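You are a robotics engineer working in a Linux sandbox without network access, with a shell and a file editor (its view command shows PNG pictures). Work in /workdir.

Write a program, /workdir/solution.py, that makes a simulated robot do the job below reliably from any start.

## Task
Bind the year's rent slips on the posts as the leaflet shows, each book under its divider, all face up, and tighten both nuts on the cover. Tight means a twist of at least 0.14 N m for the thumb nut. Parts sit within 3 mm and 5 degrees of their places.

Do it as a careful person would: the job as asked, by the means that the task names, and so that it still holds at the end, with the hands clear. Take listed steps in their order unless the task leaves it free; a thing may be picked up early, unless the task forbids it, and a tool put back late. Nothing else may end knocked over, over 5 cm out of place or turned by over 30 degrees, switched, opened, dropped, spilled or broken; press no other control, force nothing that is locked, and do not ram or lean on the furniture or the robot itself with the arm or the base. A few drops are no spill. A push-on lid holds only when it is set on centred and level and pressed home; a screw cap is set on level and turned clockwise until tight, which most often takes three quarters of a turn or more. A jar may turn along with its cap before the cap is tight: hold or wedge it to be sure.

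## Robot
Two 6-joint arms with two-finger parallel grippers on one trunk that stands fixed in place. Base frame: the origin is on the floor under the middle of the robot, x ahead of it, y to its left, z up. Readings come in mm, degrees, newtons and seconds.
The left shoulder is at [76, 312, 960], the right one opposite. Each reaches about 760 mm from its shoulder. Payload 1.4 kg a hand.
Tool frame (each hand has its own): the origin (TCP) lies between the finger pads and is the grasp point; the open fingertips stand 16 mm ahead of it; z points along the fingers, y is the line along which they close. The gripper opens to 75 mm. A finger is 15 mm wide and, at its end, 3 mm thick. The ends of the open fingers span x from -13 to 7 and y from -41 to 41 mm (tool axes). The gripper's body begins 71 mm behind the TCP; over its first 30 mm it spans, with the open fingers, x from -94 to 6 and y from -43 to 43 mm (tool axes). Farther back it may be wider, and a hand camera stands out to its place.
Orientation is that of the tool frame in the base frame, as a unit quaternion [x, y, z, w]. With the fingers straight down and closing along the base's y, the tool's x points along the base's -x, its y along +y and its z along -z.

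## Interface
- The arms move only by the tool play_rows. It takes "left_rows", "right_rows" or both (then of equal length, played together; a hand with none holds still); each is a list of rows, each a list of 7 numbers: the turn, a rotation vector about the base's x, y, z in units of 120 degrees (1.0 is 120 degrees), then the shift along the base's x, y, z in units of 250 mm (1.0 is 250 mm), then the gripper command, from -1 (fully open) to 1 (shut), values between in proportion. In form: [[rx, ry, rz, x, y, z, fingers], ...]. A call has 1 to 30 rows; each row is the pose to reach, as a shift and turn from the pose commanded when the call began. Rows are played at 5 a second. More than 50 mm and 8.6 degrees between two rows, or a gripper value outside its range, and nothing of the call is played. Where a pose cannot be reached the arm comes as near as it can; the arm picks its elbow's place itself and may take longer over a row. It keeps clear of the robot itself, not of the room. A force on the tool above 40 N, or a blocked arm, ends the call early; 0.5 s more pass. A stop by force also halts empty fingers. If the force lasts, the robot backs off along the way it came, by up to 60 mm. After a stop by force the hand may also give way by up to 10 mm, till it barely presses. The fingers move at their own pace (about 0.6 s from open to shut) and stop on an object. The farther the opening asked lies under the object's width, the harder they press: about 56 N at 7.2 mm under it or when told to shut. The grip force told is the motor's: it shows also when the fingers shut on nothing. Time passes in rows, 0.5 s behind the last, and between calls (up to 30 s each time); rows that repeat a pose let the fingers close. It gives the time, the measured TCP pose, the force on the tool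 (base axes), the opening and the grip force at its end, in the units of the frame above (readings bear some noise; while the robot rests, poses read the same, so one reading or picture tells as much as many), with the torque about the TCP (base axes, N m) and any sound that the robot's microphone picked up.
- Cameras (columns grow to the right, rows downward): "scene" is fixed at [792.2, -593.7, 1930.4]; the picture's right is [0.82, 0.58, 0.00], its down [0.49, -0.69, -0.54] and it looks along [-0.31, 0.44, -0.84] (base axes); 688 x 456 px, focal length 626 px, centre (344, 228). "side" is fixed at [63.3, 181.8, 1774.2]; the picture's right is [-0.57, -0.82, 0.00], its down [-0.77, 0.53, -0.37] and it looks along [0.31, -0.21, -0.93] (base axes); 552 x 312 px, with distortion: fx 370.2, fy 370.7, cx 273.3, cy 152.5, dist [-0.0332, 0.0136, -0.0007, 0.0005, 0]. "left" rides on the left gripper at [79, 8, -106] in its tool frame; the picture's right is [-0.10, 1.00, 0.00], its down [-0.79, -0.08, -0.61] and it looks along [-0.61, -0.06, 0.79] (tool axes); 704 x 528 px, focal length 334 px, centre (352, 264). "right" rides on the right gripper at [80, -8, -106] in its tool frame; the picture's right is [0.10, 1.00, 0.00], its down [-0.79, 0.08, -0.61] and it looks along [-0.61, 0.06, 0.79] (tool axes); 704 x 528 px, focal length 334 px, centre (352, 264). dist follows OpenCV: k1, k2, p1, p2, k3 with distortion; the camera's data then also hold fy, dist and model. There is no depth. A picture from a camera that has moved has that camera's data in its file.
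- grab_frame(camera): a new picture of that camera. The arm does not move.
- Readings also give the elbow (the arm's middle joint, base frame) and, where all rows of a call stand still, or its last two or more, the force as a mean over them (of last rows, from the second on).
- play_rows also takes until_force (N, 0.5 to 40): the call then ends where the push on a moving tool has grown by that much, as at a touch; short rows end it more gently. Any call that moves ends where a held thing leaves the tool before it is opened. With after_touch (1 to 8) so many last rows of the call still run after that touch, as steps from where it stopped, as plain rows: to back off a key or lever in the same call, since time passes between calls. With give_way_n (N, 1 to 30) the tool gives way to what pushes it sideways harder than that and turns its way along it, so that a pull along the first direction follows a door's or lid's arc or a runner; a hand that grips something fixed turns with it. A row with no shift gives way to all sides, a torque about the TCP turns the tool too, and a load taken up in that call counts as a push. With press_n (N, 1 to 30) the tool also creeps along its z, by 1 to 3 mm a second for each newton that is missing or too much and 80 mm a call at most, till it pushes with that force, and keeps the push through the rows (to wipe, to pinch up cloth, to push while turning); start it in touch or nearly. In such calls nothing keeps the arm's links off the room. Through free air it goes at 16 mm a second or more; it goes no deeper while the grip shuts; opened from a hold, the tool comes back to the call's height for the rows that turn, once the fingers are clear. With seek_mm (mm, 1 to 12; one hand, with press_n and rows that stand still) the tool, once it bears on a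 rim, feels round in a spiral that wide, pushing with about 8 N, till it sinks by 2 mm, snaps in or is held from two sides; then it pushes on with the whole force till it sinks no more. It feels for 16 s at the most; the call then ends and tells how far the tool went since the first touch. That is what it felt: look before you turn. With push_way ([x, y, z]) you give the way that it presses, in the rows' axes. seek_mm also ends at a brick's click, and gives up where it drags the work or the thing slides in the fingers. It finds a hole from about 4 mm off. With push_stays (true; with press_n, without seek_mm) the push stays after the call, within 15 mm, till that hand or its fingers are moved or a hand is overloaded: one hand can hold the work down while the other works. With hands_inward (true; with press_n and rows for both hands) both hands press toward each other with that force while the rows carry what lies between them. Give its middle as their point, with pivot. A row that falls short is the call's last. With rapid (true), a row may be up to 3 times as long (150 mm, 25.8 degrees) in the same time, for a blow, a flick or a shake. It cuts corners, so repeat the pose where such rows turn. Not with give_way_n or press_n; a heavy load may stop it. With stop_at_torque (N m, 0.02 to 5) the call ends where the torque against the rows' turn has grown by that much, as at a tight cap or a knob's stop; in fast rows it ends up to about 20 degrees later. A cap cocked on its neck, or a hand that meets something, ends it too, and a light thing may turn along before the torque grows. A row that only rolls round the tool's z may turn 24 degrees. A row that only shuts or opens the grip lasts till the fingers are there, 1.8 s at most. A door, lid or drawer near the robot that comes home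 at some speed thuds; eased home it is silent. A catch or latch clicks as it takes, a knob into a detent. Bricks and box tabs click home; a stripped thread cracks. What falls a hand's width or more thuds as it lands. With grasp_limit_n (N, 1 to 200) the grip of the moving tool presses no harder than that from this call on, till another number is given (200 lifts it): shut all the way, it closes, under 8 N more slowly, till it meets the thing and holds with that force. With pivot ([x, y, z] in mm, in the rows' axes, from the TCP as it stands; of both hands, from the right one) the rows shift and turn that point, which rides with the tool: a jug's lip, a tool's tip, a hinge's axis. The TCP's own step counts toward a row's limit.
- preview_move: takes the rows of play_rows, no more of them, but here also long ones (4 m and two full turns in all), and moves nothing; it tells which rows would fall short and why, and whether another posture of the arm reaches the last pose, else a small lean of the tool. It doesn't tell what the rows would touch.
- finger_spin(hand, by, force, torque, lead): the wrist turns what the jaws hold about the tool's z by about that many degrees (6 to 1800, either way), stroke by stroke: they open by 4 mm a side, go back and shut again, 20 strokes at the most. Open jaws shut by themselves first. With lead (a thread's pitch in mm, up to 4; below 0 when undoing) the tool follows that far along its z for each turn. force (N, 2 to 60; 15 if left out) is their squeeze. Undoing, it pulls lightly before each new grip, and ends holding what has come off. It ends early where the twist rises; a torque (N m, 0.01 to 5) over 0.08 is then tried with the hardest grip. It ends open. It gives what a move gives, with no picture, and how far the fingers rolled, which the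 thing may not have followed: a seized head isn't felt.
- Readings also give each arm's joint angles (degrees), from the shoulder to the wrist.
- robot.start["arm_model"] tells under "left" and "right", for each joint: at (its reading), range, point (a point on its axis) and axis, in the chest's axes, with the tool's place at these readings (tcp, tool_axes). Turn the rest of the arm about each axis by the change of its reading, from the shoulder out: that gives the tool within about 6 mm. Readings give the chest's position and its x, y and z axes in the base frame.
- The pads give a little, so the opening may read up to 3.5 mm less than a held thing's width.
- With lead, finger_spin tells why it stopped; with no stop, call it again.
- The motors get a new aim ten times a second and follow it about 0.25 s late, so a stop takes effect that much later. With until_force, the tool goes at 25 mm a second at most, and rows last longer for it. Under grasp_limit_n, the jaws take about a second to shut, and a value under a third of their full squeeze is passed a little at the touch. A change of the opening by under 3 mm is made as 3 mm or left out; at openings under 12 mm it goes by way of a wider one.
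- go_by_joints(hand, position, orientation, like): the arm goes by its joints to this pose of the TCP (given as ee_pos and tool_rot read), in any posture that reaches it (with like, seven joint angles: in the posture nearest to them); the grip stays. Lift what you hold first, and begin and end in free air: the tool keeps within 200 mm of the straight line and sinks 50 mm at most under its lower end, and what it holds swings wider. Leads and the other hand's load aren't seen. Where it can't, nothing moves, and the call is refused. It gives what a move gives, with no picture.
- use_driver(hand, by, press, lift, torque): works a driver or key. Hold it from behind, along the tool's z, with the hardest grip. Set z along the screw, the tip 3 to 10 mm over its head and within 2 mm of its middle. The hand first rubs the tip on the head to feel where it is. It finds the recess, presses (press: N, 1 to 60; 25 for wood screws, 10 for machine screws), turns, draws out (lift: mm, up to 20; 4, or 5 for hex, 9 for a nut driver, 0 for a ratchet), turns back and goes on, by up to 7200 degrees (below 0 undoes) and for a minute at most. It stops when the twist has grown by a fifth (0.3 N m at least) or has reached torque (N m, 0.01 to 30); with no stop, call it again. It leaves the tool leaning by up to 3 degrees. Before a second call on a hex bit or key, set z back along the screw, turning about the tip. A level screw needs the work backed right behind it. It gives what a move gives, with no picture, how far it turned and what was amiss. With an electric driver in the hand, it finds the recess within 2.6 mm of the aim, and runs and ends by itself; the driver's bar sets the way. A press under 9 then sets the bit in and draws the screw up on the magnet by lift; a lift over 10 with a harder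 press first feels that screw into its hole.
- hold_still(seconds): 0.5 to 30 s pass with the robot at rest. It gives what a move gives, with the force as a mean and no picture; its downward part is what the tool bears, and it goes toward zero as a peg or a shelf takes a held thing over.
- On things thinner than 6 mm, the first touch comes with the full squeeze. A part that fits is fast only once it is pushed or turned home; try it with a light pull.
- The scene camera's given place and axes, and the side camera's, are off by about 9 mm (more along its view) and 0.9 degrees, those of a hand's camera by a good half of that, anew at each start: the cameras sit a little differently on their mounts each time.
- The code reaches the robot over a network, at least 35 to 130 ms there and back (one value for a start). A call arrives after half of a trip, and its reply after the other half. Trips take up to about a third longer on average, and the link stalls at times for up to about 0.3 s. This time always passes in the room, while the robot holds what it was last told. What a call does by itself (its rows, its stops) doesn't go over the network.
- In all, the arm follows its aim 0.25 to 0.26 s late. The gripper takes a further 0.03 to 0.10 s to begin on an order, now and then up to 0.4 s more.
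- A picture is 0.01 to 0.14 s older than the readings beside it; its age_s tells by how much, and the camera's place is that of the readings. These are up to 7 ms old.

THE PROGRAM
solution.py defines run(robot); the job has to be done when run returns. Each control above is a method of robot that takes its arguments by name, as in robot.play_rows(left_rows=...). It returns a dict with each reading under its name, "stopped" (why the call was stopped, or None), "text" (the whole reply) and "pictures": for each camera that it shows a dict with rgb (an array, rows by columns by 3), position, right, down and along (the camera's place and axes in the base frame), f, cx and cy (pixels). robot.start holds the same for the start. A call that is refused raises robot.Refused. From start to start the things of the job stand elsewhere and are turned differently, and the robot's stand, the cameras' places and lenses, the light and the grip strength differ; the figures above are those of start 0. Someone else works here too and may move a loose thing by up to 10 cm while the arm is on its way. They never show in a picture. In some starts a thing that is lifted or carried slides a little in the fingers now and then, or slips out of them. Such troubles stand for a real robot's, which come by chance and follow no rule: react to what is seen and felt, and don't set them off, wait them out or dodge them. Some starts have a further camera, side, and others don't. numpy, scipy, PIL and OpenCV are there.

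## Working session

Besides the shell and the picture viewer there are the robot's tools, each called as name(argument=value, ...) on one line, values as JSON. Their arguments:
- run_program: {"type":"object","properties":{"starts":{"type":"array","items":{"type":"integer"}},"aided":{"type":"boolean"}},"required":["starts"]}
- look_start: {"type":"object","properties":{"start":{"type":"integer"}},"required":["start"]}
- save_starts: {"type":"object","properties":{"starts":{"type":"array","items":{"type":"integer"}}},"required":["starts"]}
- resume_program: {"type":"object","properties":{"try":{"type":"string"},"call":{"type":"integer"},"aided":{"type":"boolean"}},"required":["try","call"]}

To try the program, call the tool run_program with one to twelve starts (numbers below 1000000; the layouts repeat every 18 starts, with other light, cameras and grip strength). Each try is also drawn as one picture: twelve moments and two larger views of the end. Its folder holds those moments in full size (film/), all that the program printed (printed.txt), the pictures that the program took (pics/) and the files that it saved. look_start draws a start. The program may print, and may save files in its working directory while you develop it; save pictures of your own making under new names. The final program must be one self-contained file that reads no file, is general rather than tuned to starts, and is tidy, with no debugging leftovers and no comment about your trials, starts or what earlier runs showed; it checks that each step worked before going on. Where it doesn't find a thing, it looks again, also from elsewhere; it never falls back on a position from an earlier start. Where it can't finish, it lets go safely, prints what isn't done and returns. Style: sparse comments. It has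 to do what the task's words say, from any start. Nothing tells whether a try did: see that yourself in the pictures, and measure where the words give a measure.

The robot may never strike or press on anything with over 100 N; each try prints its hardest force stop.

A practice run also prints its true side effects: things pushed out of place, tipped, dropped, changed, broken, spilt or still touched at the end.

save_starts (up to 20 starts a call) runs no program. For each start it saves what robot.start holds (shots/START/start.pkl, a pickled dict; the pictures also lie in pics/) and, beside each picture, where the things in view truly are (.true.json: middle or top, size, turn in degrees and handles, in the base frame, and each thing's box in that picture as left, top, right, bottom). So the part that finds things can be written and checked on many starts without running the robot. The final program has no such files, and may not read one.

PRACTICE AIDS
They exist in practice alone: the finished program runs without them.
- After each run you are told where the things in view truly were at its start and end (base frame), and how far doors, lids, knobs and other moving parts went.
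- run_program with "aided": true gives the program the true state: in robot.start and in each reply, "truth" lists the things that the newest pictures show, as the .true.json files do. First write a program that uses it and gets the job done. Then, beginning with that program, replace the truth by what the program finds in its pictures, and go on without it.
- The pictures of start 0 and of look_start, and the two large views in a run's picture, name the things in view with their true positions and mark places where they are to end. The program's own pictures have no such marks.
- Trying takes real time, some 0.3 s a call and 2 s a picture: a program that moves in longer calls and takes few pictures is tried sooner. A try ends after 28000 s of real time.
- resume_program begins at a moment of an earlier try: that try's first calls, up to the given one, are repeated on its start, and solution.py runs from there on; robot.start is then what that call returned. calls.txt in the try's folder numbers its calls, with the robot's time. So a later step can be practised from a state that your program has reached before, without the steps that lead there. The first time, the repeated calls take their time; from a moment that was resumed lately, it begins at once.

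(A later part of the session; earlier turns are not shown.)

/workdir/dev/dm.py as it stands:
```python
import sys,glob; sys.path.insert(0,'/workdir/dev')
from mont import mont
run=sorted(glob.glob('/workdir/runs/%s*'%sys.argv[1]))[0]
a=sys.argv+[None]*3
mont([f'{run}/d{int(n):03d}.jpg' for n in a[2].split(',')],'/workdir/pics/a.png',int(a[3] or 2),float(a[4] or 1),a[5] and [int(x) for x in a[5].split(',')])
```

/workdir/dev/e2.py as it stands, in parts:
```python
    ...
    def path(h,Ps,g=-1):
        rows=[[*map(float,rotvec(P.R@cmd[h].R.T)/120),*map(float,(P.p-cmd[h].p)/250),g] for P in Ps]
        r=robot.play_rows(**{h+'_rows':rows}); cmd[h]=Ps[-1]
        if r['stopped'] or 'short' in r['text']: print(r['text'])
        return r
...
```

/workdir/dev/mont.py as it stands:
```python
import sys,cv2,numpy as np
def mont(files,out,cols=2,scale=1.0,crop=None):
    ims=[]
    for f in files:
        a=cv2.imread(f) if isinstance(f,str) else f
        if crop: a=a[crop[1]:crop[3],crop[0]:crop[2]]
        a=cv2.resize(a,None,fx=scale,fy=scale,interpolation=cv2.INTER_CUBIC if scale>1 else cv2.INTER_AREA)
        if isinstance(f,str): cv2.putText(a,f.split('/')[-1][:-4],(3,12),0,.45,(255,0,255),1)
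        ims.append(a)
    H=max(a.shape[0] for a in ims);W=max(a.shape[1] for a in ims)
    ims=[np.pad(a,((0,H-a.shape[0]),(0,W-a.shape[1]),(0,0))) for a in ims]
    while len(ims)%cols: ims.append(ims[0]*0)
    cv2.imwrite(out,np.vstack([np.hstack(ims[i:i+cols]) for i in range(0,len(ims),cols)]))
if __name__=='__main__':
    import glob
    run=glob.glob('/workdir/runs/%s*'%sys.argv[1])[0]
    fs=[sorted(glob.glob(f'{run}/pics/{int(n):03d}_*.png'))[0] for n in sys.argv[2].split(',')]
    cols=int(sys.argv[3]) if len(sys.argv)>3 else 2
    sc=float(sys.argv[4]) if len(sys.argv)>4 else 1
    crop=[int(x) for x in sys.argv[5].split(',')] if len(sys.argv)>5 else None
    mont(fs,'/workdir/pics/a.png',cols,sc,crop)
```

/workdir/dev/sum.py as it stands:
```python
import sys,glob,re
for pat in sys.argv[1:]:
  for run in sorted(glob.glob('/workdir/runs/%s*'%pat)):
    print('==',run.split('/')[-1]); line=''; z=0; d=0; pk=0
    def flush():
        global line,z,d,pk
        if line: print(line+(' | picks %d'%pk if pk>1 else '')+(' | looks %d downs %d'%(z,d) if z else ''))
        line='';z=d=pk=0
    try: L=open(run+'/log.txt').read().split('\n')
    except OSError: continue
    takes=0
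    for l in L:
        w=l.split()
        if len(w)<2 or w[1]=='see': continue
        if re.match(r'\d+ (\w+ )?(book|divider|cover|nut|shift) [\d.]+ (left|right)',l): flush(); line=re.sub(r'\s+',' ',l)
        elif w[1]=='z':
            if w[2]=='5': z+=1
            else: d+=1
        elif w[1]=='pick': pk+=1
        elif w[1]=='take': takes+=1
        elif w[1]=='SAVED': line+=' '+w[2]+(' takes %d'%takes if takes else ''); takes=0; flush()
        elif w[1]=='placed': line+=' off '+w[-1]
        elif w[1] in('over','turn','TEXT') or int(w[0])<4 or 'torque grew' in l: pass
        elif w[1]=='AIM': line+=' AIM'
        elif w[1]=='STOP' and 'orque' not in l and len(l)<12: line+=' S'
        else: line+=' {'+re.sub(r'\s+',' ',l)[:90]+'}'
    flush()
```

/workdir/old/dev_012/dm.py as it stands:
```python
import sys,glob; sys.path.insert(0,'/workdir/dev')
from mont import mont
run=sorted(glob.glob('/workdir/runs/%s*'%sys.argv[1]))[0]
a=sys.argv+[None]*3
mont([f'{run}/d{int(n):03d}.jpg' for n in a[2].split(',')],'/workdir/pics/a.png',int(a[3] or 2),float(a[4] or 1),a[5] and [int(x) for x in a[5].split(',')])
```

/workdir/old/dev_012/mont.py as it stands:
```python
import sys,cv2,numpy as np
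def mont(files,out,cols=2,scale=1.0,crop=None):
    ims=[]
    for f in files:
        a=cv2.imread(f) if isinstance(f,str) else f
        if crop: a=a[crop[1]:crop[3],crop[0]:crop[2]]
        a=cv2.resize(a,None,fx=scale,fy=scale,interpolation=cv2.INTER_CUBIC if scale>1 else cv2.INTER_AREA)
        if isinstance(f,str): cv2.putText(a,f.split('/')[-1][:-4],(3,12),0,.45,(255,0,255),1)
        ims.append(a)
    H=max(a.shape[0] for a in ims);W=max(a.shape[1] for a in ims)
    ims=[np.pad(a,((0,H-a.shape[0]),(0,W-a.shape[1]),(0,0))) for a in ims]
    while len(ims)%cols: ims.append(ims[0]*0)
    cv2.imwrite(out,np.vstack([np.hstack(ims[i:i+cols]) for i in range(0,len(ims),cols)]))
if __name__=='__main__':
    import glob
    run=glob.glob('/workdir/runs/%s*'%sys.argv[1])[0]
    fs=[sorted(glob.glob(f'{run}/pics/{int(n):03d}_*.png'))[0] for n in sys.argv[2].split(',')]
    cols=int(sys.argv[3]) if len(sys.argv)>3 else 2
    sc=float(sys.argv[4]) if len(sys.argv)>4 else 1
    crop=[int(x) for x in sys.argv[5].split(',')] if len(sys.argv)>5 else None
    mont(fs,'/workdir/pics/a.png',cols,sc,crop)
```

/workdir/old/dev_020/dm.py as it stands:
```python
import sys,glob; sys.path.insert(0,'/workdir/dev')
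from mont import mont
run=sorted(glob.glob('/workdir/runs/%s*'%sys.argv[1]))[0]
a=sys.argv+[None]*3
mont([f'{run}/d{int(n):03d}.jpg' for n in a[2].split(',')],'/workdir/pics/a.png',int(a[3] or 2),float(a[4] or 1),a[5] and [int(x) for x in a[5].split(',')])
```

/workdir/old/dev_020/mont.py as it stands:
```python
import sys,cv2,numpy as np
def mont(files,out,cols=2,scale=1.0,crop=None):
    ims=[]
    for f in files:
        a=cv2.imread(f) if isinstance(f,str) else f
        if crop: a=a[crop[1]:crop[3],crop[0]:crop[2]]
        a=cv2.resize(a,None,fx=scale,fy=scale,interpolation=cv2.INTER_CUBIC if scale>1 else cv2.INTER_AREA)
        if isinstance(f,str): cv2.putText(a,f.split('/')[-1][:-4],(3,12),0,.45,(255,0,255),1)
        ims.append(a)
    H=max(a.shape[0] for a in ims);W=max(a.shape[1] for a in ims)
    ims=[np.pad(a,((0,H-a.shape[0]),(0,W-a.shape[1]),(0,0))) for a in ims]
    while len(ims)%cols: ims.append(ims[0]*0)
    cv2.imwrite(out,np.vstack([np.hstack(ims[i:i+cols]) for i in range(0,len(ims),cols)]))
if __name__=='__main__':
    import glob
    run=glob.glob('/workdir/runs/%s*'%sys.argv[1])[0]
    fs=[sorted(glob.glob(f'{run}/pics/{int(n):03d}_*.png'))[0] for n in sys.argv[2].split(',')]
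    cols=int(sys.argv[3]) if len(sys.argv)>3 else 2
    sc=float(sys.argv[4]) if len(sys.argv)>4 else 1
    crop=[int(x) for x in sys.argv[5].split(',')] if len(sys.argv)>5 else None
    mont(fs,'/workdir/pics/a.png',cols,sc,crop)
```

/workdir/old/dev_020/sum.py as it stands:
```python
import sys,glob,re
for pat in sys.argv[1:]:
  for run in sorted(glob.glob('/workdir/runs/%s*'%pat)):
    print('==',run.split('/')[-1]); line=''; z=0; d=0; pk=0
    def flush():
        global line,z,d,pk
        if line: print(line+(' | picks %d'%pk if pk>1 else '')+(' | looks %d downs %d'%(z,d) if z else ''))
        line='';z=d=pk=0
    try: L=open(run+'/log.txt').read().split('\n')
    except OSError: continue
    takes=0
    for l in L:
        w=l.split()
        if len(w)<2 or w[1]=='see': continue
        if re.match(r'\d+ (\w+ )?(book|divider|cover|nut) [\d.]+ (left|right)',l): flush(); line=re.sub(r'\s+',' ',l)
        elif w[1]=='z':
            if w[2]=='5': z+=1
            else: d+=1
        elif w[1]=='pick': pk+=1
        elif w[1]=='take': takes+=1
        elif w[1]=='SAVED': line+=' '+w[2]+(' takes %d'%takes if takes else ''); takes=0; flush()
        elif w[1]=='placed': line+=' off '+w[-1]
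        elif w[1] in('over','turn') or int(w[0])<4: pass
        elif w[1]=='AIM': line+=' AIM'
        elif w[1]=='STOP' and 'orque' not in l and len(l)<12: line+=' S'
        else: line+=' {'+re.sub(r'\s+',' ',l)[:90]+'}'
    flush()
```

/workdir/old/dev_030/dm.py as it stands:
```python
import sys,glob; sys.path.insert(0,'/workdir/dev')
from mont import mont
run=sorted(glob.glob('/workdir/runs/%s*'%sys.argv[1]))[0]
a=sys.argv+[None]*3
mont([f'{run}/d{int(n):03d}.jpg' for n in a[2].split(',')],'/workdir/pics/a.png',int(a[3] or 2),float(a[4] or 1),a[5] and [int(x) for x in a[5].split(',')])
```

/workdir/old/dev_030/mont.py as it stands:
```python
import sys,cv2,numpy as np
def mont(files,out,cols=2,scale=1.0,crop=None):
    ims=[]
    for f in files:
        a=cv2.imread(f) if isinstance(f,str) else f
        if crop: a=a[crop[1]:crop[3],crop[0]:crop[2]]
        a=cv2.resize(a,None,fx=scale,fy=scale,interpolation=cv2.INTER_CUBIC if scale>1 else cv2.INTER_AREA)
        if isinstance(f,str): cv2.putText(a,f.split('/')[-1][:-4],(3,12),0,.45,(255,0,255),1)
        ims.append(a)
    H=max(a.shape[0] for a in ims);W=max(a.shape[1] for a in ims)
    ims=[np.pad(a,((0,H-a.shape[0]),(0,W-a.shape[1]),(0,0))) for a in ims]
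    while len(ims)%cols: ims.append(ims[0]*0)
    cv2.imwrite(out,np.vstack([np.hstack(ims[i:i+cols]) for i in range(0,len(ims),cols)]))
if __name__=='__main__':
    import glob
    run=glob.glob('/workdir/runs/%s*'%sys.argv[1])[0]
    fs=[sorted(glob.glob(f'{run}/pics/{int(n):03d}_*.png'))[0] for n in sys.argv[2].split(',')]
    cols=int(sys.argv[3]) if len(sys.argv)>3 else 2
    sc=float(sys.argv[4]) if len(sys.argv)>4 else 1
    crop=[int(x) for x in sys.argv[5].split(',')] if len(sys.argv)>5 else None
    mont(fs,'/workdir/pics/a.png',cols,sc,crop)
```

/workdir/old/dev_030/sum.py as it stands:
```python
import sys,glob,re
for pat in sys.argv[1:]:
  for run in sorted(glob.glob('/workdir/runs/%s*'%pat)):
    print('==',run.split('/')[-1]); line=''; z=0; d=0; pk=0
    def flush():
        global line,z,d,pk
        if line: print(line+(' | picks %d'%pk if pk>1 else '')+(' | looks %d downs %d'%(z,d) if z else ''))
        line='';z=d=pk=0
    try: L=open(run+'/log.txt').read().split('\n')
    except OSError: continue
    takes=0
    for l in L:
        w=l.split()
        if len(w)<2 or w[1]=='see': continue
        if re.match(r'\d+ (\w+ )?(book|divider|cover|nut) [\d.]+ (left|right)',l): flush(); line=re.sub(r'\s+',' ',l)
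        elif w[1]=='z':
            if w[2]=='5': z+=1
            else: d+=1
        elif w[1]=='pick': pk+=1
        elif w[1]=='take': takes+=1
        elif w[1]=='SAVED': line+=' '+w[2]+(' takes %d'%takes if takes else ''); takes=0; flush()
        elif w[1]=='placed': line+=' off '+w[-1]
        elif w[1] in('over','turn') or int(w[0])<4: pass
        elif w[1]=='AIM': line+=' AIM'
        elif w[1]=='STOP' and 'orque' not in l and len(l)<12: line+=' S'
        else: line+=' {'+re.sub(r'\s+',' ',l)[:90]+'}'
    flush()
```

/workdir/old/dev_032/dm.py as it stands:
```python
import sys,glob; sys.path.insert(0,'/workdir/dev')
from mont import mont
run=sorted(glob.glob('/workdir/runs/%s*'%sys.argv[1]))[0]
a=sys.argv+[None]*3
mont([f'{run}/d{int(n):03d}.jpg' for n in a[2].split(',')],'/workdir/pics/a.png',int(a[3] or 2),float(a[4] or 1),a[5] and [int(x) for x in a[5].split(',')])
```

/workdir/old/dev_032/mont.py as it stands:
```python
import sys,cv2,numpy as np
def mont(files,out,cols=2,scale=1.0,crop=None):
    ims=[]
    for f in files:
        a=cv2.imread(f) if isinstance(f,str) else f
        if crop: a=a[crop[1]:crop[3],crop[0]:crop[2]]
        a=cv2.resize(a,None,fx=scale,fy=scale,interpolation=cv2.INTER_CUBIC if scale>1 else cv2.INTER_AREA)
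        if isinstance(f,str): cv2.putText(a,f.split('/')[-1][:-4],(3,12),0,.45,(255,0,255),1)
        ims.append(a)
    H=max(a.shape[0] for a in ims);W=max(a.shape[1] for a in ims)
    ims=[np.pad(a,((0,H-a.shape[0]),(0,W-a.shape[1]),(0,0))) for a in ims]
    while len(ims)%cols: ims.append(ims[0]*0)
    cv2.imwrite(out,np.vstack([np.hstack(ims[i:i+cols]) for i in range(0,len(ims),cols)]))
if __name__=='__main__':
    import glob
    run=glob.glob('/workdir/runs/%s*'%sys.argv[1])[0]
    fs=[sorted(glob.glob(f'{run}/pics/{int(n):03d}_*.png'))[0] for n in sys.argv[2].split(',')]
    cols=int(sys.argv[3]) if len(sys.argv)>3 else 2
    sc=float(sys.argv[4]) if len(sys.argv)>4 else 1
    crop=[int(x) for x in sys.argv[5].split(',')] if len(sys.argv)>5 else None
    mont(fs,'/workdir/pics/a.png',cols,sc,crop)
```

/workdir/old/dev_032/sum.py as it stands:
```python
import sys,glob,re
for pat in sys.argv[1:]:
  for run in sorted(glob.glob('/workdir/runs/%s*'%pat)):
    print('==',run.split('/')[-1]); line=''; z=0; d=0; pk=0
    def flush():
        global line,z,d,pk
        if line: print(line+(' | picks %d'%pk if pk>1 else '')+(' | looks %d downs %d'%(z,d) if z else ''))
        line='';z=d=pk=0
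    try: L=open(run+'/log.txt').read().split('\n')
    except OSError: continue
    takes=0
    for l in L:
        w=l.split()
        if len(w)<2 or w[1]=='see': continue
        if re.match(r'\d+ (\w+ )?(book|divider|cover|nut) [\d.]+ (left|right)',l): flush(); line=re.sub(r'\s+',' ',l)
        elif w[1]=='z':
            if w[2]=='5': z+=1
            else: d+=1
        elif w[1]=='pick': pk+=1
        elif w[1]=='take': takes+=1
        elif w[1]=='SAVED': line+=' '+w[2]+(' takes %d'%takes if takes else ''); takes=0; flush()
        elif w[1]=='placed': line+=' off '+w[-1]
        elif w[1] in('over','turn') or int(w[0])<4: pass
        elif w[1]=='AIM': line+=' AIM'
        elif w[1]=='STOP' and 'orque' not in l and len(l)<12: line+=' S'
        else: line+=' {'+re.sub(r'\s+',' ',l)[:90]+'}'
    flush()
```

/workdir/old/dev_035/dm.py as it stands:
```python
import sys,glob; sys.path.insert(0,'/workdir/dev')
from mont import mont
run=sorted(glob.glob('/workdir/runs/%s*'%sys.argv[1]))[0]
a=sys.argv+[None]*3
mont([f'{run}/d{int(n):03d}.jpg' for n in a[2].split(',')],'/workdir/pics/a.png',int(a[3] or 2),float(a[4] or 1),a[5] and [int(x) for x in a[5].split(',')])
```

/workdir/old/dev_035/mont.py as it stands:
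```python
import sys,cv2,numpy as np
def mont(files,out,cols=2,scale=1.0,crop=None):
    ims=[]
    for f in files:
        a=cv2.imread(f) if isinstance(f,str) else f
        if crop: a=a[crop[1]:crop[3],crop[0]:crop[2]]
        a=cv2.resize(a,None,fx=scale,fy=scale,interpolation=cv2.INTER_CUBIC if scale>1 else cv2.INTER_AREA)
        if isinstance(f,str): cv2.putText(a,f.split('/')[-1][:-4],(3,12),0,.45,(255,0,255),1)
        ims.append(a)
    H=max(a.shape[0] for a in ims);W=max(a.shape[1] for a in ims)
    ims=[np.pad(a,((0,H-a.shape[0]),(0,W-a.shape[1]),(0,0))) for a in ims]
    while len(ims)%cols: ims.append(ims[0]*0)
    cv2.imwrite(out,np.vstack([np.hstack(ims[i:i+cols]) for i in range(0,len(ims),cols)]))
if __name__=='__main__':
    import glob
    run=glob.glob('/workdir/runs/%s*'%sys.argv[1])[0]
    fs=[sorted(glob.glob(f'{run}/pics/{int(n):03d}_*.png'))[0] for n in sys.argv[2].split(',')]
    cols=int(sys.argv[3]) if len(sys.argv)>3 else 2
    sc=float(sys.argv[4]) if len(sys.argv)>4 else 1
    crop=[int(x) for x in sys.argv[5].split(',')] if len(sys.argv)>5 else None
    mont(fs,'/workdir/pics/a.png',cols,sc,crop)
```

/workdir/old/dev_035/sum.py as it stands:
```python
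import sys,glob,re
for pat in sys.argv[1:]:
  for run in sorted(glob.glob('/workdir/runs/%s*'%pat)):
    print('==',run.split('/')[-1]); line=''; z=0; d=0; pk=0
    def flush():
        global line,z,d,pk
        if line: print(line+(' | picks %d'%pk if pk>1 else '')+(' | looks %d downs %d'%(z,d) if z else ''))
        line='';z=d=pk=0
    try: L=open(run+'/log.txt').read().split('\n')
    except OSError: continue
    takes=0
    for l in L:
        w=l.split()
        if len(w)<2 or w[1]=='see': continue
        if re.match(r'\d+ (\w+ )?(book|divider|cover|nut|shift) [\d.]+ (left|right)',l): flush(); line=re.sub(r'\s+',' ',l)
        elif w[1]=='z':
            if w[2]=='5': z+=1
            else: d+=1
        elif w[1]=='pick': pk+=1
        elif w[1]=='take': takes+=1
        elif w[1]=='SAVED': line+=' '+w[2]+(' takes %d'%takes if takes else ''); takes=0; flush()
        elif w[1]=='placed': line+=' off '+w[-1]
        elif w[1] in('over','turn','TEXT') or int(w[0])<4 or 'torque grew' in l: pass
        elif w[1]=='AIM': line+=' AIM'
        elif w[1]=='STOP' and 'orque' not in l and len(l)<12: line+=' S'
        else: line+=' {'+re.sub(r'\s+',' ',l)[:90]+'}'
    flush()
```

```bash
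cd /workdir; python3 dev/sum.py 035 | cut -c1-330
```

```text
== 035_start10
10 yellow book 63.04 left [-0.8 19.6 4.7][115.7 114.6 -17.3] None off 1.78 t=59 | looks 2 downs 4
39 yellow divider 22.20 right [ 0. -3.8 7.2][-119.3 -119.3 -15.7] None off 2.05 t=100 | looks 3 downs 2
66 green book 27.81 right [-0. -5.6 4.7][-116.4 116.4 20.5] None off 1.12 t=140 | looks 2 downs 4
94 green divider 30.49 right [ 0. -2.5 6.9][-122. -122. -10.7] None off 2.20 t=173 | looks 2 downs 2
117 blue book 19.02 right [ 0. -2.5 3.4][-122. -122. -10.7] None off 1.49 t=204 | picks 2 | looks 2 downs 2
142 blue divider 44.64 left [-0. 19.6 8.2][116.4 116.4 -20.5] None {146 locate blue divider 0.94 [ 492. 235. 756.]} {148 inspect blue divider 129.8 [ -7.5 236.2 5. ][-0.1 0.4 -2. ] 0.37}
148 blue divider 57.51 left [-0. -7.1 8.2][113.4 113.4 -25.1] None off 1.16 t=250 | looks 2 downs 5
176 red book 22.51 right [ 0. -2.5 3.4][-122. -122. -10.7] None off 1.30 t=284 | looks 2 downs 2
199 red divider 43.17 left [-0. 19.6 8.2][116.4 116.4 -20.5] None AIM off 1.17 t=314 | looks 1 downs 2
221 cover 84.77 left [-1.2 19.1 5.9][ 122.4 -113.2 24.9] [ 380.7 79.2 758. ]
238 cover 30.59 right [-0. -5.6 6.7][-116.4 116.4 20.5] None off 1.79 t=454 | looks 16 downs 12
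 {321 inspect nut 70.0 [104.5 -90.3 3.7][-1.4 1.5 5.2] 2.04}
321 nut 26.17 right [-5. 1.4 6.7][ 21.1 153.7 -4.7] {342 wrench right -15 131.83 -78.17} t=641 takes 12 | looks 3 downs 1
 AIM {413 inspect nut 68.01428 [ 8.9 -131.9 6.4][-1. 2.7 -7.2] 2.86}
413 nut 27.45 right [-4.7 -2.1 6.7][-33. 151.9 7.3] {434 wrench left -20 42.10 -101.90} t=883 takes 19 | looks 3 downs 1
 {533 wrench right -15 131.81 -78.19} t=914 takes 3
 {553 wrench left -20 42.35 -101.65} {575 STOP None [0.1, -0.1, 0.7]} t=949 takes 2
 AIM
== 035_start11
10 yellow book 51.31 left [-0. 20.9 4.7][113.4 113.4 -25.1] None off 1.70 t=55 | picks 2 | looks 3 downs 2
38 yellow divider 9.75 right [-0. 1.6 7.3][124.7 124.7 -5.4] None off 2.59 t=91 | looks 2 downs 2
63 green book 8.47 right [-0. -1.6 3.8][-124.7 124.7 5.4] None off 1.15 t=124 | looks 2 downs 2
86 green divider 8.68 right [-0. 1.6 7.3][124.7 124.7 -5.4] None off 1.60 t=154 | looks 1 downs 2
107 blue book 6.75 right [-0. 1.6 3.8][124.7 124.7 -5.4] None off 0.93 t=184 | looks 3 downs 2
132 blue divider 22.02 right [ -0. -19.6 8.2][-116.4 116.4 20.5] None off 0.73 t=220 | looks 4 downs 2
159 red book 7.11 right [-0. 1.6 3.8][124.7 124.7 -5.4] None off 0.59 t=268 | looks 2 downs 13
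203 red divider 12.36 right [-0. -3. 7.8][-122. 122. 10.7] None off 0.70 t=310 | looks 4 downs 4
235 cover 15.35 right [ 0. -1.1 4.9][-124.7 -124.7 -5.4] None off 3.01 t=338 | looks 2 downs 2
 {258 inspect nut 68.01428 [ 115.6 -100.9 7.5][-1.8 0.6 4.5] 1.89}
258 nut 10.67 right [-0.5 4.3 6.6][111.9 125.6 -14.7] {277 wrench right -15 126.85 -83.15} t=528 takes 12 | looks 2 downs 1
 AIM {350 inspect nut 68.01428 [ 21.2 -118.1 8.1][ 1.3 0.4 -2.1] 1.38}
350 nut 10.41 right [ 1. -4.2 6.6][-133.1 105.5 17.5] AIM {374 wrench right -15 136.38 -73.62} t=730 takes 13 | picks 2 | looks 3 downs 1
 {449 wrench right -15 126.92 -83.08} t=751 takes 3
 {467 wrench right -15 136.58 -73.42} AIM t=770 takes 3
== 035_start12
 AIM
11 yellow book 102.51 right [ -0.6 -24.3 4. ][-104.1 102.1 34.8] None off 14.81 {37 locate yellow book 0.89 [ 486. -179. 761.]} {39 inspect yellow book 210.0 [-2.4 -8.5 10.2][ 6.2 2.1 -1.6] 6.54} | looks 2 downs 2
39 yellow book 10.90 right [-0. 1.6 8.3][124.7 124.7 -5.4] None off 17.66 {89 locate yellow book 0.87 [ 486. -185. 761.]} {91 inspect yellow book 190.24019 [ 0.1 -1. 15. ][ 6.5 9.8 -0.4] 11.78} | looks 2 downs 14
91 yellow book 11.51 right [-0. 1.6 6.8][124.7 124.7 -5.4] None off 18.60 {140 locate yellow book 0.88 [ 489. -182. 761.]} {142 inspect yellow book 195.07881 [ 3.5 1.8 15. ][ 6.6 9.5 -0.1] 11.60} | looks 2 downs 14
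142 yellow book 10.98 right [-0. 1.6 5.3][124.7 124.7 -5.4] None off 18.51 {193 locate yellow book 0.88 [ 489. -182. 761.]} {195 inspect yellow book 197.04434 [ 1.1 0.4 14.7][ 6.6 9.1 0.1] 11.22} | picks 3 | looks 2 downs 13
195 yellow book 11.60 right [-0. 1.6 6.8][124.7 124.7 -5.4] None off 17.85 {246 locate yellow book 0.90 [ 489. -185. 761.]} {248 inspect yellow book 195.12195 [ 2.5 -0.1 14.7][ 6.5 9.4 -0.7] 11.41} | picks 2 | looks 2 downs 14
248 yellow book 11.66 right [-0. 1.6 6.8][124.7 124.7 -5.4] None off 16.89 {277 locate yellow book 0.87 [ 486. -176. 761.]} {279 inspect yellow book 196.0 [-1.6 3.5 13.6][ 6.8 6.5 -5.3] 9.40} | picks 3 | looks 2 downs 2
279 yellow book 11.26 right [-0. 1.6 6.8][124.7 124.7 -5.4] None off 11.41 {323 locate yellow book 0.93 [ 492. -182. 761.]} {325 inspect yellow book 197.07805 [ 4.8 2.4 10.9][ 6.7 0.8 -0. ] 6.71} | looks 2 downs 11
325 yellow book 10.14 right [-0. 1.6 5.3][124.7 124.7 -5.4] None off 13.49 {356 locate yellow book 0.90 [ 498. -179. 761.]} {358 inspect yellow book 195.0201 [ 8.7 2.7 10.8][ 6.8 0.9 0.2] 6.82} | picks 2 | looks 2 downs 4
358 yellow book 10.06 right [-0. 1.6 5.3][124.7 124.7 -5.4] None off 12.33 {385 locate yellow book 0.92 [ 495. -182. 761.]} {387 inspect yellow book 195.12195 [ 7.6 2.3 10.9][ 6.6 0.8 0.6] 6.69} | looks 2 downs 3
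387 yellow book 10.13 right [-0. 1.6 5.3][124.7 124.7 -5.4] None off 9.95 {415 locate yellow book 0.91 [ 486. -182. 761.]} {417 inspect yellow book 201.01952 [-1.6 0.8 10.9][ 6.6 0.6 0.3] 6.66} off 10.66 {419 locate yellow book 0.93 [ 486. -179. 761.]} {421 inspect yellow book 199.0197 [-1.5 0.9 10.9][ 6.7 0.7 0.4] 6.69} off 10.
== 035_start14
10 yellow book 25.15 left [ 0. 1.1 2.9][ 124.7 -124.7 5.4] None off 1.21 t=59 | looks 3 downs 2
36 yellow divider 41.60 left [-0. 20.9 8.2][113.4 113.4 -25.1] None off 1.61 t=97 | looks 3 downs 2
62 green book 15.89 left [ 0. 1.1 2.9][ 124.7 -124.7 5.4] None off 1.03 t=136 | looks 4 downs 2
89 green divider 72.30 right [-1.5 -5.6 11.1][-114.9 112.8 14.1] [ 370.7 111. 756. ] AIM
107 green divider 18.95 left [ 0. 1.1 6.4][ 124.7 -124.7 5.4] None off 1.01 t=203 | looks 2 downs 2
131 blue book 20.77 left [-0. 5.6 4.7][116.4 116.4 -20.5] None off 0.97 t=238 | looks 3 downs 2
156 blue divider 16.41 left [ 0. 1.1 6.4][ 124.7 -124.7 5.4] None off 1.36 t=282 | looks 6 downs 2
186 red book 60.31 right [-0. -5.6 4.7][-116.4 116.4 20.5] [ 370.7 111. 761. ]
203 red book 18.95 left [ 0. 1.1 2.9][ 124.7 -124.7 5.4] None off 0.58 t=349 | looks 3 downs 2
228 red divider 15.80 left [ 0. 1.1 6.4][ 124.7 -124.7 5.4] None off 8.63 {253 locate red divider 0.92 [ 489. 34. 756.]} {255 inspect red divider 0 None None} {257 inspect red divider 53.781513 [30. -1.1 16.9][-4.4 33.3 -1.9] 33.62} | looks 3 downs 2
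```

```bash
cd /workdir && awk '$1>=4 && $1<=60' runs/035_start12/log.txt | cut -c1-200 | head -70; ls runs/035_start12/d0*.jpg | head -20 | xargs -n1 basename | tr '\n' ' '
```

```text
5   see n=897 sh=0.73 err=[-2.9 15.2  1.2  1.2 -0.4  2. ] 
6   see n=901 sh=0.73 err=[-3.2 15.   1.1  1.2 -0.4  2. ] 
8 AIM [ 0.4  2.3 -3.4  1.4  0.1 -0.2]
10   see n=725 sh=0.73 err=[-3.3  3.8 -3.3 -2.  -2.1  3.2] 
11   see n=738 sh=0.75 err=[-3.2  4.  -3.3 -2.  -2.1  3.2] 
11 yellow book 102.51 right [ -0.6 -24.3   4. ][-104.1  102.1   34.8] None
14   see n=320 sh=0.91 err=[ 0.1  0.2 -0.  -0.1  0.   0.1] 
14 over yellow book (172 0.99) [ 6.6 -2.8  0. ]
16   see n=263 sh=0.86 err=[-5.7  0.3  0.2  0.8 -1.2 -0.6] 
16 over yellow book (180 0.96) [ 3.8 -1.4  0. ]
18   see n=114 sh=0.94 err=[-8.5  0.  -0.7  0.8 -1.5 -1.2] 
18 pick yellow book [ 0.8  0.4] 0.10 True (49 0.91)
21   see n=100 sh=0.67 err=[-9.  -0.1 -2.2  0.6 -1.2 -0.9] held 0.93 [-19.1  -0.1  16.8][ 105.5 -103.8  -33. ]
23   see n=450 sh=0.49 err=[ 0.  0.  0.  0.  0.  0.] FAIL held 0.93 [-18.5  -0.2  16.3][ 105.5 -103.5  -33.3]
25   see n=348 sh=0.44 err=[ 0.  0.  0.  0.  0.  0.] FAIL held 0.94 [-19.2  -0.2  16.7][ 105.7 -103.8  -33. ]
25 z 5 [-1.8  0.8  2.6 -2.3  0.8  2.6] [ 0.   0.4  0.3]
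27   see n=351 sh=0.45 err=[ 0.  0.  0.  0.  0.  0.] FAIL held 0.94 [-19.2  -0.2  16.8][ 105.7 -103.8  -33. ]
27 z 5 [-0.5 -0.8  2.6 -0.2 -0.8  2.4] [-0.1  0.2 -0.2]
29   see n=272 sh=0.44 err=[ 0.  0.  0.  0.  0.  0.] FAIL held 0.91 [-18.9  -0.3  16.4][ 105.7 -103.8  -33.1]
29 z -5 [-0.6 -1.2 -7.5 -0.2 -1.2 -7.7] [-0.2  0.2 -0.3]
33   see n=45 sh=0.23 err=[ 0.  0.  0.  0.  0.  0.] FAIL held 0.96 [-18.6  -0.2  16.4][ 105.5 -103.6  -33.3]
33 z -45 [ -0.3  -1.1 -47.4  -0.   -1.1 -48.1] [-0.5  0.2 -0.2]
36   see n=788 sh=0.70 err=[-4.8 -6.7  3.9  0.2 -1.9 -1.3] 
36 placed yellow book (163 0.99) [ -1.6 -10.3   3.9][ 5.8  1.7 -1.6] 14.81
37   see n=629 sh=0.55 err=[-4.9 -6.8  3.9  0.1 -1.9 -1.4] 
37 locate yellow book 0.89 [ 486. -179.  761.]
39   see n=491 sh=0.60 err=[-5.8 -0.5 -1.7  1.4 -3.1 -1.6] 
39 inspect yellow book 210.0 [-2.4 -8.5 10.2][ 6.2  2.1 -1.6] 6.54
39 yellow book 10.90 right [-0.   1.6  8.3][124.7 124.7  -5.4] None
42   see n=731 sh=0.80 err=[-2.1  0.3  1.5  0.2 -1.2 -0.4] 
42 over yellow book (197 1.00) [ 0.1  0.7  0.5]
44   see n=576 sh=0.80 err=[-1.  -1.   0.4  0.2 -0.8 -0.5] 
44 over yellow book (196 1.00) [ 0.4  0.3  0.2]
46   see n=490 sh=0.77 err=[-0.7 -1.1  0.5  0.3 -0.8 -0.5] 
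46 pick yellow book [-1.  -3.7] -1.34 True (179 0.96)
49   see n=393 sh=0.82 err=[-0.6 -0.9 -0.1  0.2 -0.9 -0.5] held 0.92 [-0.2  3.   5.7][-125.  -124.8    6.4]
51   see n=537 sh=0.74 err=[-1.9 -0.9  0.4  0.3 -0.6 -0.5] held 0.95 [-0.2  3.   5.7][-124.9 -124.9    6.2]
53   see n=527 sh=0.80 err=[-2.4 -0.4  1.4  0.4 -1.  -0.5] held 0.95 [-0.2  3.   5.6][-124.8 -124.9    6.2]
53 z 5 [-1.1 -2.1  1.3 -1.7 -2.1 -0.1] [-1.   0.3  0.4]
55   see n=531 sh=0.81 err=[-2.5 -0.5  1.4  0.4 -1.  -0.5] held 0.93 [-0.1  3.   5.6][-124.7 -124.9    6. ]
55 z 5 [-0.4 -0.3  3.6 -0.1 -0.3  3.9] [ 0.2  0.1 -0.2]
57   see n=498 sh=0.82 err=[-2.4 -0.3  1.4  0.4 -1.1 -0.5] held 0.94 [-0.1  3.   5.6][-124.6 -124.9    6.1]
57 z -6 [-0.1  0.  -6.2  0.2  0.  -5.9] [ 0.2 -0.1 -0.2]
d005.jpg d006.jpg d010.jpg d011.jpg d014.jpg d016.jpg d018.jpg d021.jpg d023.jpg d025.jpg d027.jpg d029.jpg d033.jpg d036.jpg d037.jpg d039.jpg d042.jpg d044.jpg d046.jpg d049.jpg 
```

```bash
cd /workdir && head -14 runs/035_start12/log.txt; python3 dev/dm.py 035_start12 5,11,23,36 2 1
```

```text
3 binder 0.77 [ 486. -182.  751.]
3 yellow book 0.53 [ 276. -386.  761.]
3 yellow divider 0.88 [ 312. -380.  756.]
3 green book 0.83 [309. -59. 761.]
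3 green divider 0.96 [ 528. -377.  756.]
3 blue book 0.67 [ 411.   88.  761.]
3 blue divider 0.93 [ 417.   97.  756.]
3 red book 0.86 [ 420. -392.  761.]
3 red divider 0.98 [ 309.   97.  756.]
3 cover 0.66 [192. -59. 758.]
3 nut 0.93 [ 564. -173.  757.]
3 nut 0.31 [ 510.  178.  757.]
3 yellow book 0.89 [ 525.   97.  761.]
3 blue book 1.02 [ 309. -221.  761.]
```

View /workdir/pics/a.png

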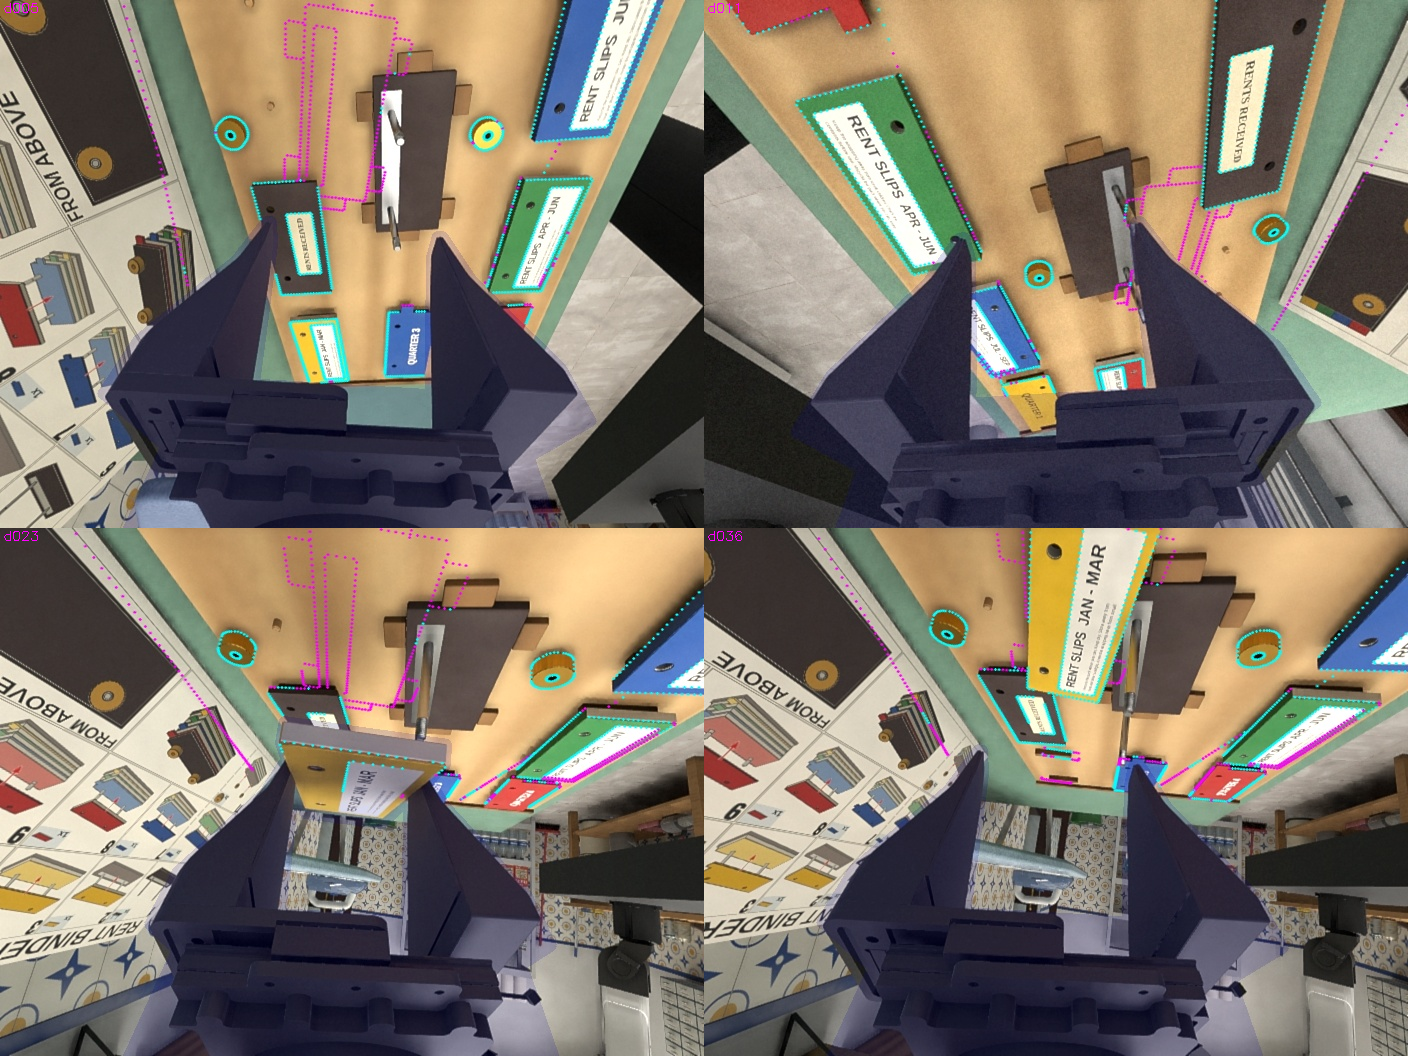

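```bash
cd /workdir && ls runs/035_start12/pics | head -14; head -12 runs/035_start12/calls.txt; python3 - <<'E'
import sys,glob; sys.path.insert(0,'dev')
from mont import mont
f=sorted(glob.glob('runs/035_start12/pics/*scene.png'))[:2]; print(f)
mont(f,'pics/a.png',2,1)
E
```

```text
000_left.json
000_left.png
000_right.json
000_right.png
000_scene.json
000_scene.png
000_side.json
000_side.png
003_scene.json
003_scene.png
005_right.json
005_right.png
007_right.json
007_right.png
1 1.7 s play_rows
2 4.2 s play_rows
3 4.3 s grab_frame
4 9.2 s play_rows
5 9.4 s grab_frame
6 10.0 s grab_frame
7 13.9 s play_rows
8 19.2 s play_rows
9 20.1 s go_by_joints
10 20.2 s grab_frame
11 20.7 s grab_frame
12 26.6 s play_rows
['runs/035_start12/pics/000_scene.png', 'runs/035_start12/pics/003_scene.png']
```

View /workdir/pics/a.png

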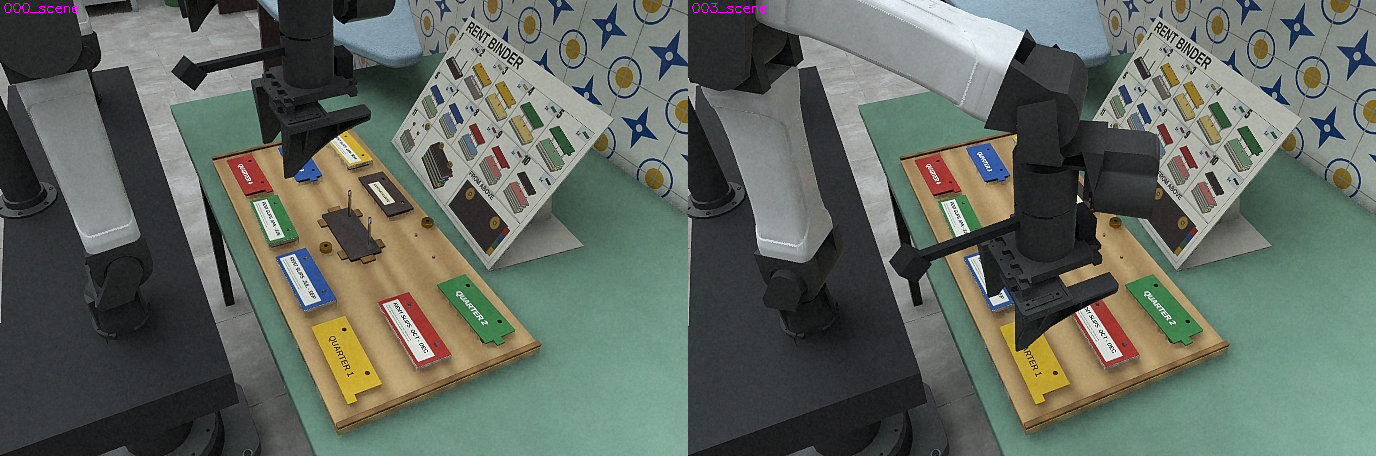

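```bash
cd /workdir && awk '$1>=228' runs/035_start14/log.txt | cut -c1-200 | head -70; python3 dev/dm.py 035_start14 249,252,255,257 2 1
```

```text
228   see n=577 sh=0.97 err=[ 0.2  0.3  1.2 -0.2 -0.6  0.2] 
228 placed red book (208 0.99) [-0.1  0.3  0.3][ 0.  -0.4 -0.2] 0.58
228 SAVED t=349
228 red divider 15.80 left [ 0.   1.1  6.4][ 124.7 -124.7    5.4] None
230   see n=217 sh=0.83 err=[ 1.3 -0.7  1.9 -0.7 -1.2  0.1] 
230 over red divider (119 1.00) [ 0.3  1.   0. ]
232   see n=186 sh=0.89 err=[ 3.8  1.7  2.2 -0.9 -0.1  0.4] 
232 over red divider (119 1.00) [ 1.2  1.9  0. ]
234   see n=187 sh=0.96 err=[ 2.8 -0.4  2.4 -0.9 -1.   0.4] 
234 pick red divider [ 0.   2.6] -0.62 False (119 1.00)
237   see n=85 sh=0.81 err=[ 3.   1.2 -1.5 -0.7 -1.3  0.2] held 0.97 [ 0.7 -0.1  5.9][-124.3  124.9   -5.5]
239   see n=319 sh=0.94 err=[-0.1  0.2  2.5 -0.2 -0.7  0.1] held 1.00 [ 0.7 -0.1  6. ][-124.5  125.1   -5.8]
241   see n=271 sh=0.91 err=[ 0.6  0.8  2.9 -0.2 -0.7  0.1] held 1.00 [ 0.5 -0.1  5.9][-124.6  125.1   -5.6]
241 z 5 [-1.7  1.2  3.8 -1.2  1.2  3.7] [-0.1  0.  -0.3]
243   see n=272 sh=0.92 err=[ 0.9  0.6  2.5 -0.2 -0.6  0.2] held 0.93 [ 0.7 -0.1  5.9][-124.5  125.1   -5.9]
243 z 5 [ 1.   0.3  4.3  0.3  0.3  4.8] [ 0.3  0.2  0.5]
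245   see n=270 sh=0.92 err=[ 0.7  0.6  2.4 -0.2 -0.7  0.2] held 0.99 [ 0.8 -0.1  5.9][-124.5  125.1   -6. ]
245 z 5 [ 0.3 -0.3  3.7  0.2 -0.3  3.8] [ 0.1  0.2  0.1]
247   see n=278 sh=0.94 err=[ 1.2  0.6  2.5 -0.2 -0.7  0.2] held 0.99 [ 0.7 -0.1  5.8][-124.5  125.2   -5.8]
247 z -6 [ 0.6 -0.4 -6.4  0.5 -0.4 -6.3] [ 0.   0.3  0.1]
249   see n=288 sh=0.99 err=[ 1.4  0.6  2.6 -0.2 -0.6  0.3] held 0.95 [ 0.7 -0.1  5.9][-124.5  125.1   -5.8]
249 z -9 [ 0.7 -0.6 -8.7  0.5 -0.6 -8.7] [ 0.   0.3  0.2]
252   see n=478 sh=0.94 err=[ 0.1  0.2  1.3 -0.2 -0.6  0.2] 
252 placed red divider (117 0.98) [ 0.4 -0.2  4. ][-3.6 -0.1  0.1] 8.63
253   see n=418 sh=0.69 err=[ 0.1  0.2  1.3 -0.2 -0.6  0.2] 
253 locate red divider 0.92 [ 489.   34.  756.]
255   see n=551 sh=0.76 err=[-4.2 -2.2 -0.6 -0.3 -0.3 -0. ] 
255 inspect red divider 0 None None
257   see n=651 sh=0.81 err=[-2.2 -0.8 -0.4 -0.3 -0.3  0. ] 
257 inspect red divider 53.781513 [30.  -1.1 16.9][-4.4 33.3 -1.9] 33.62
```

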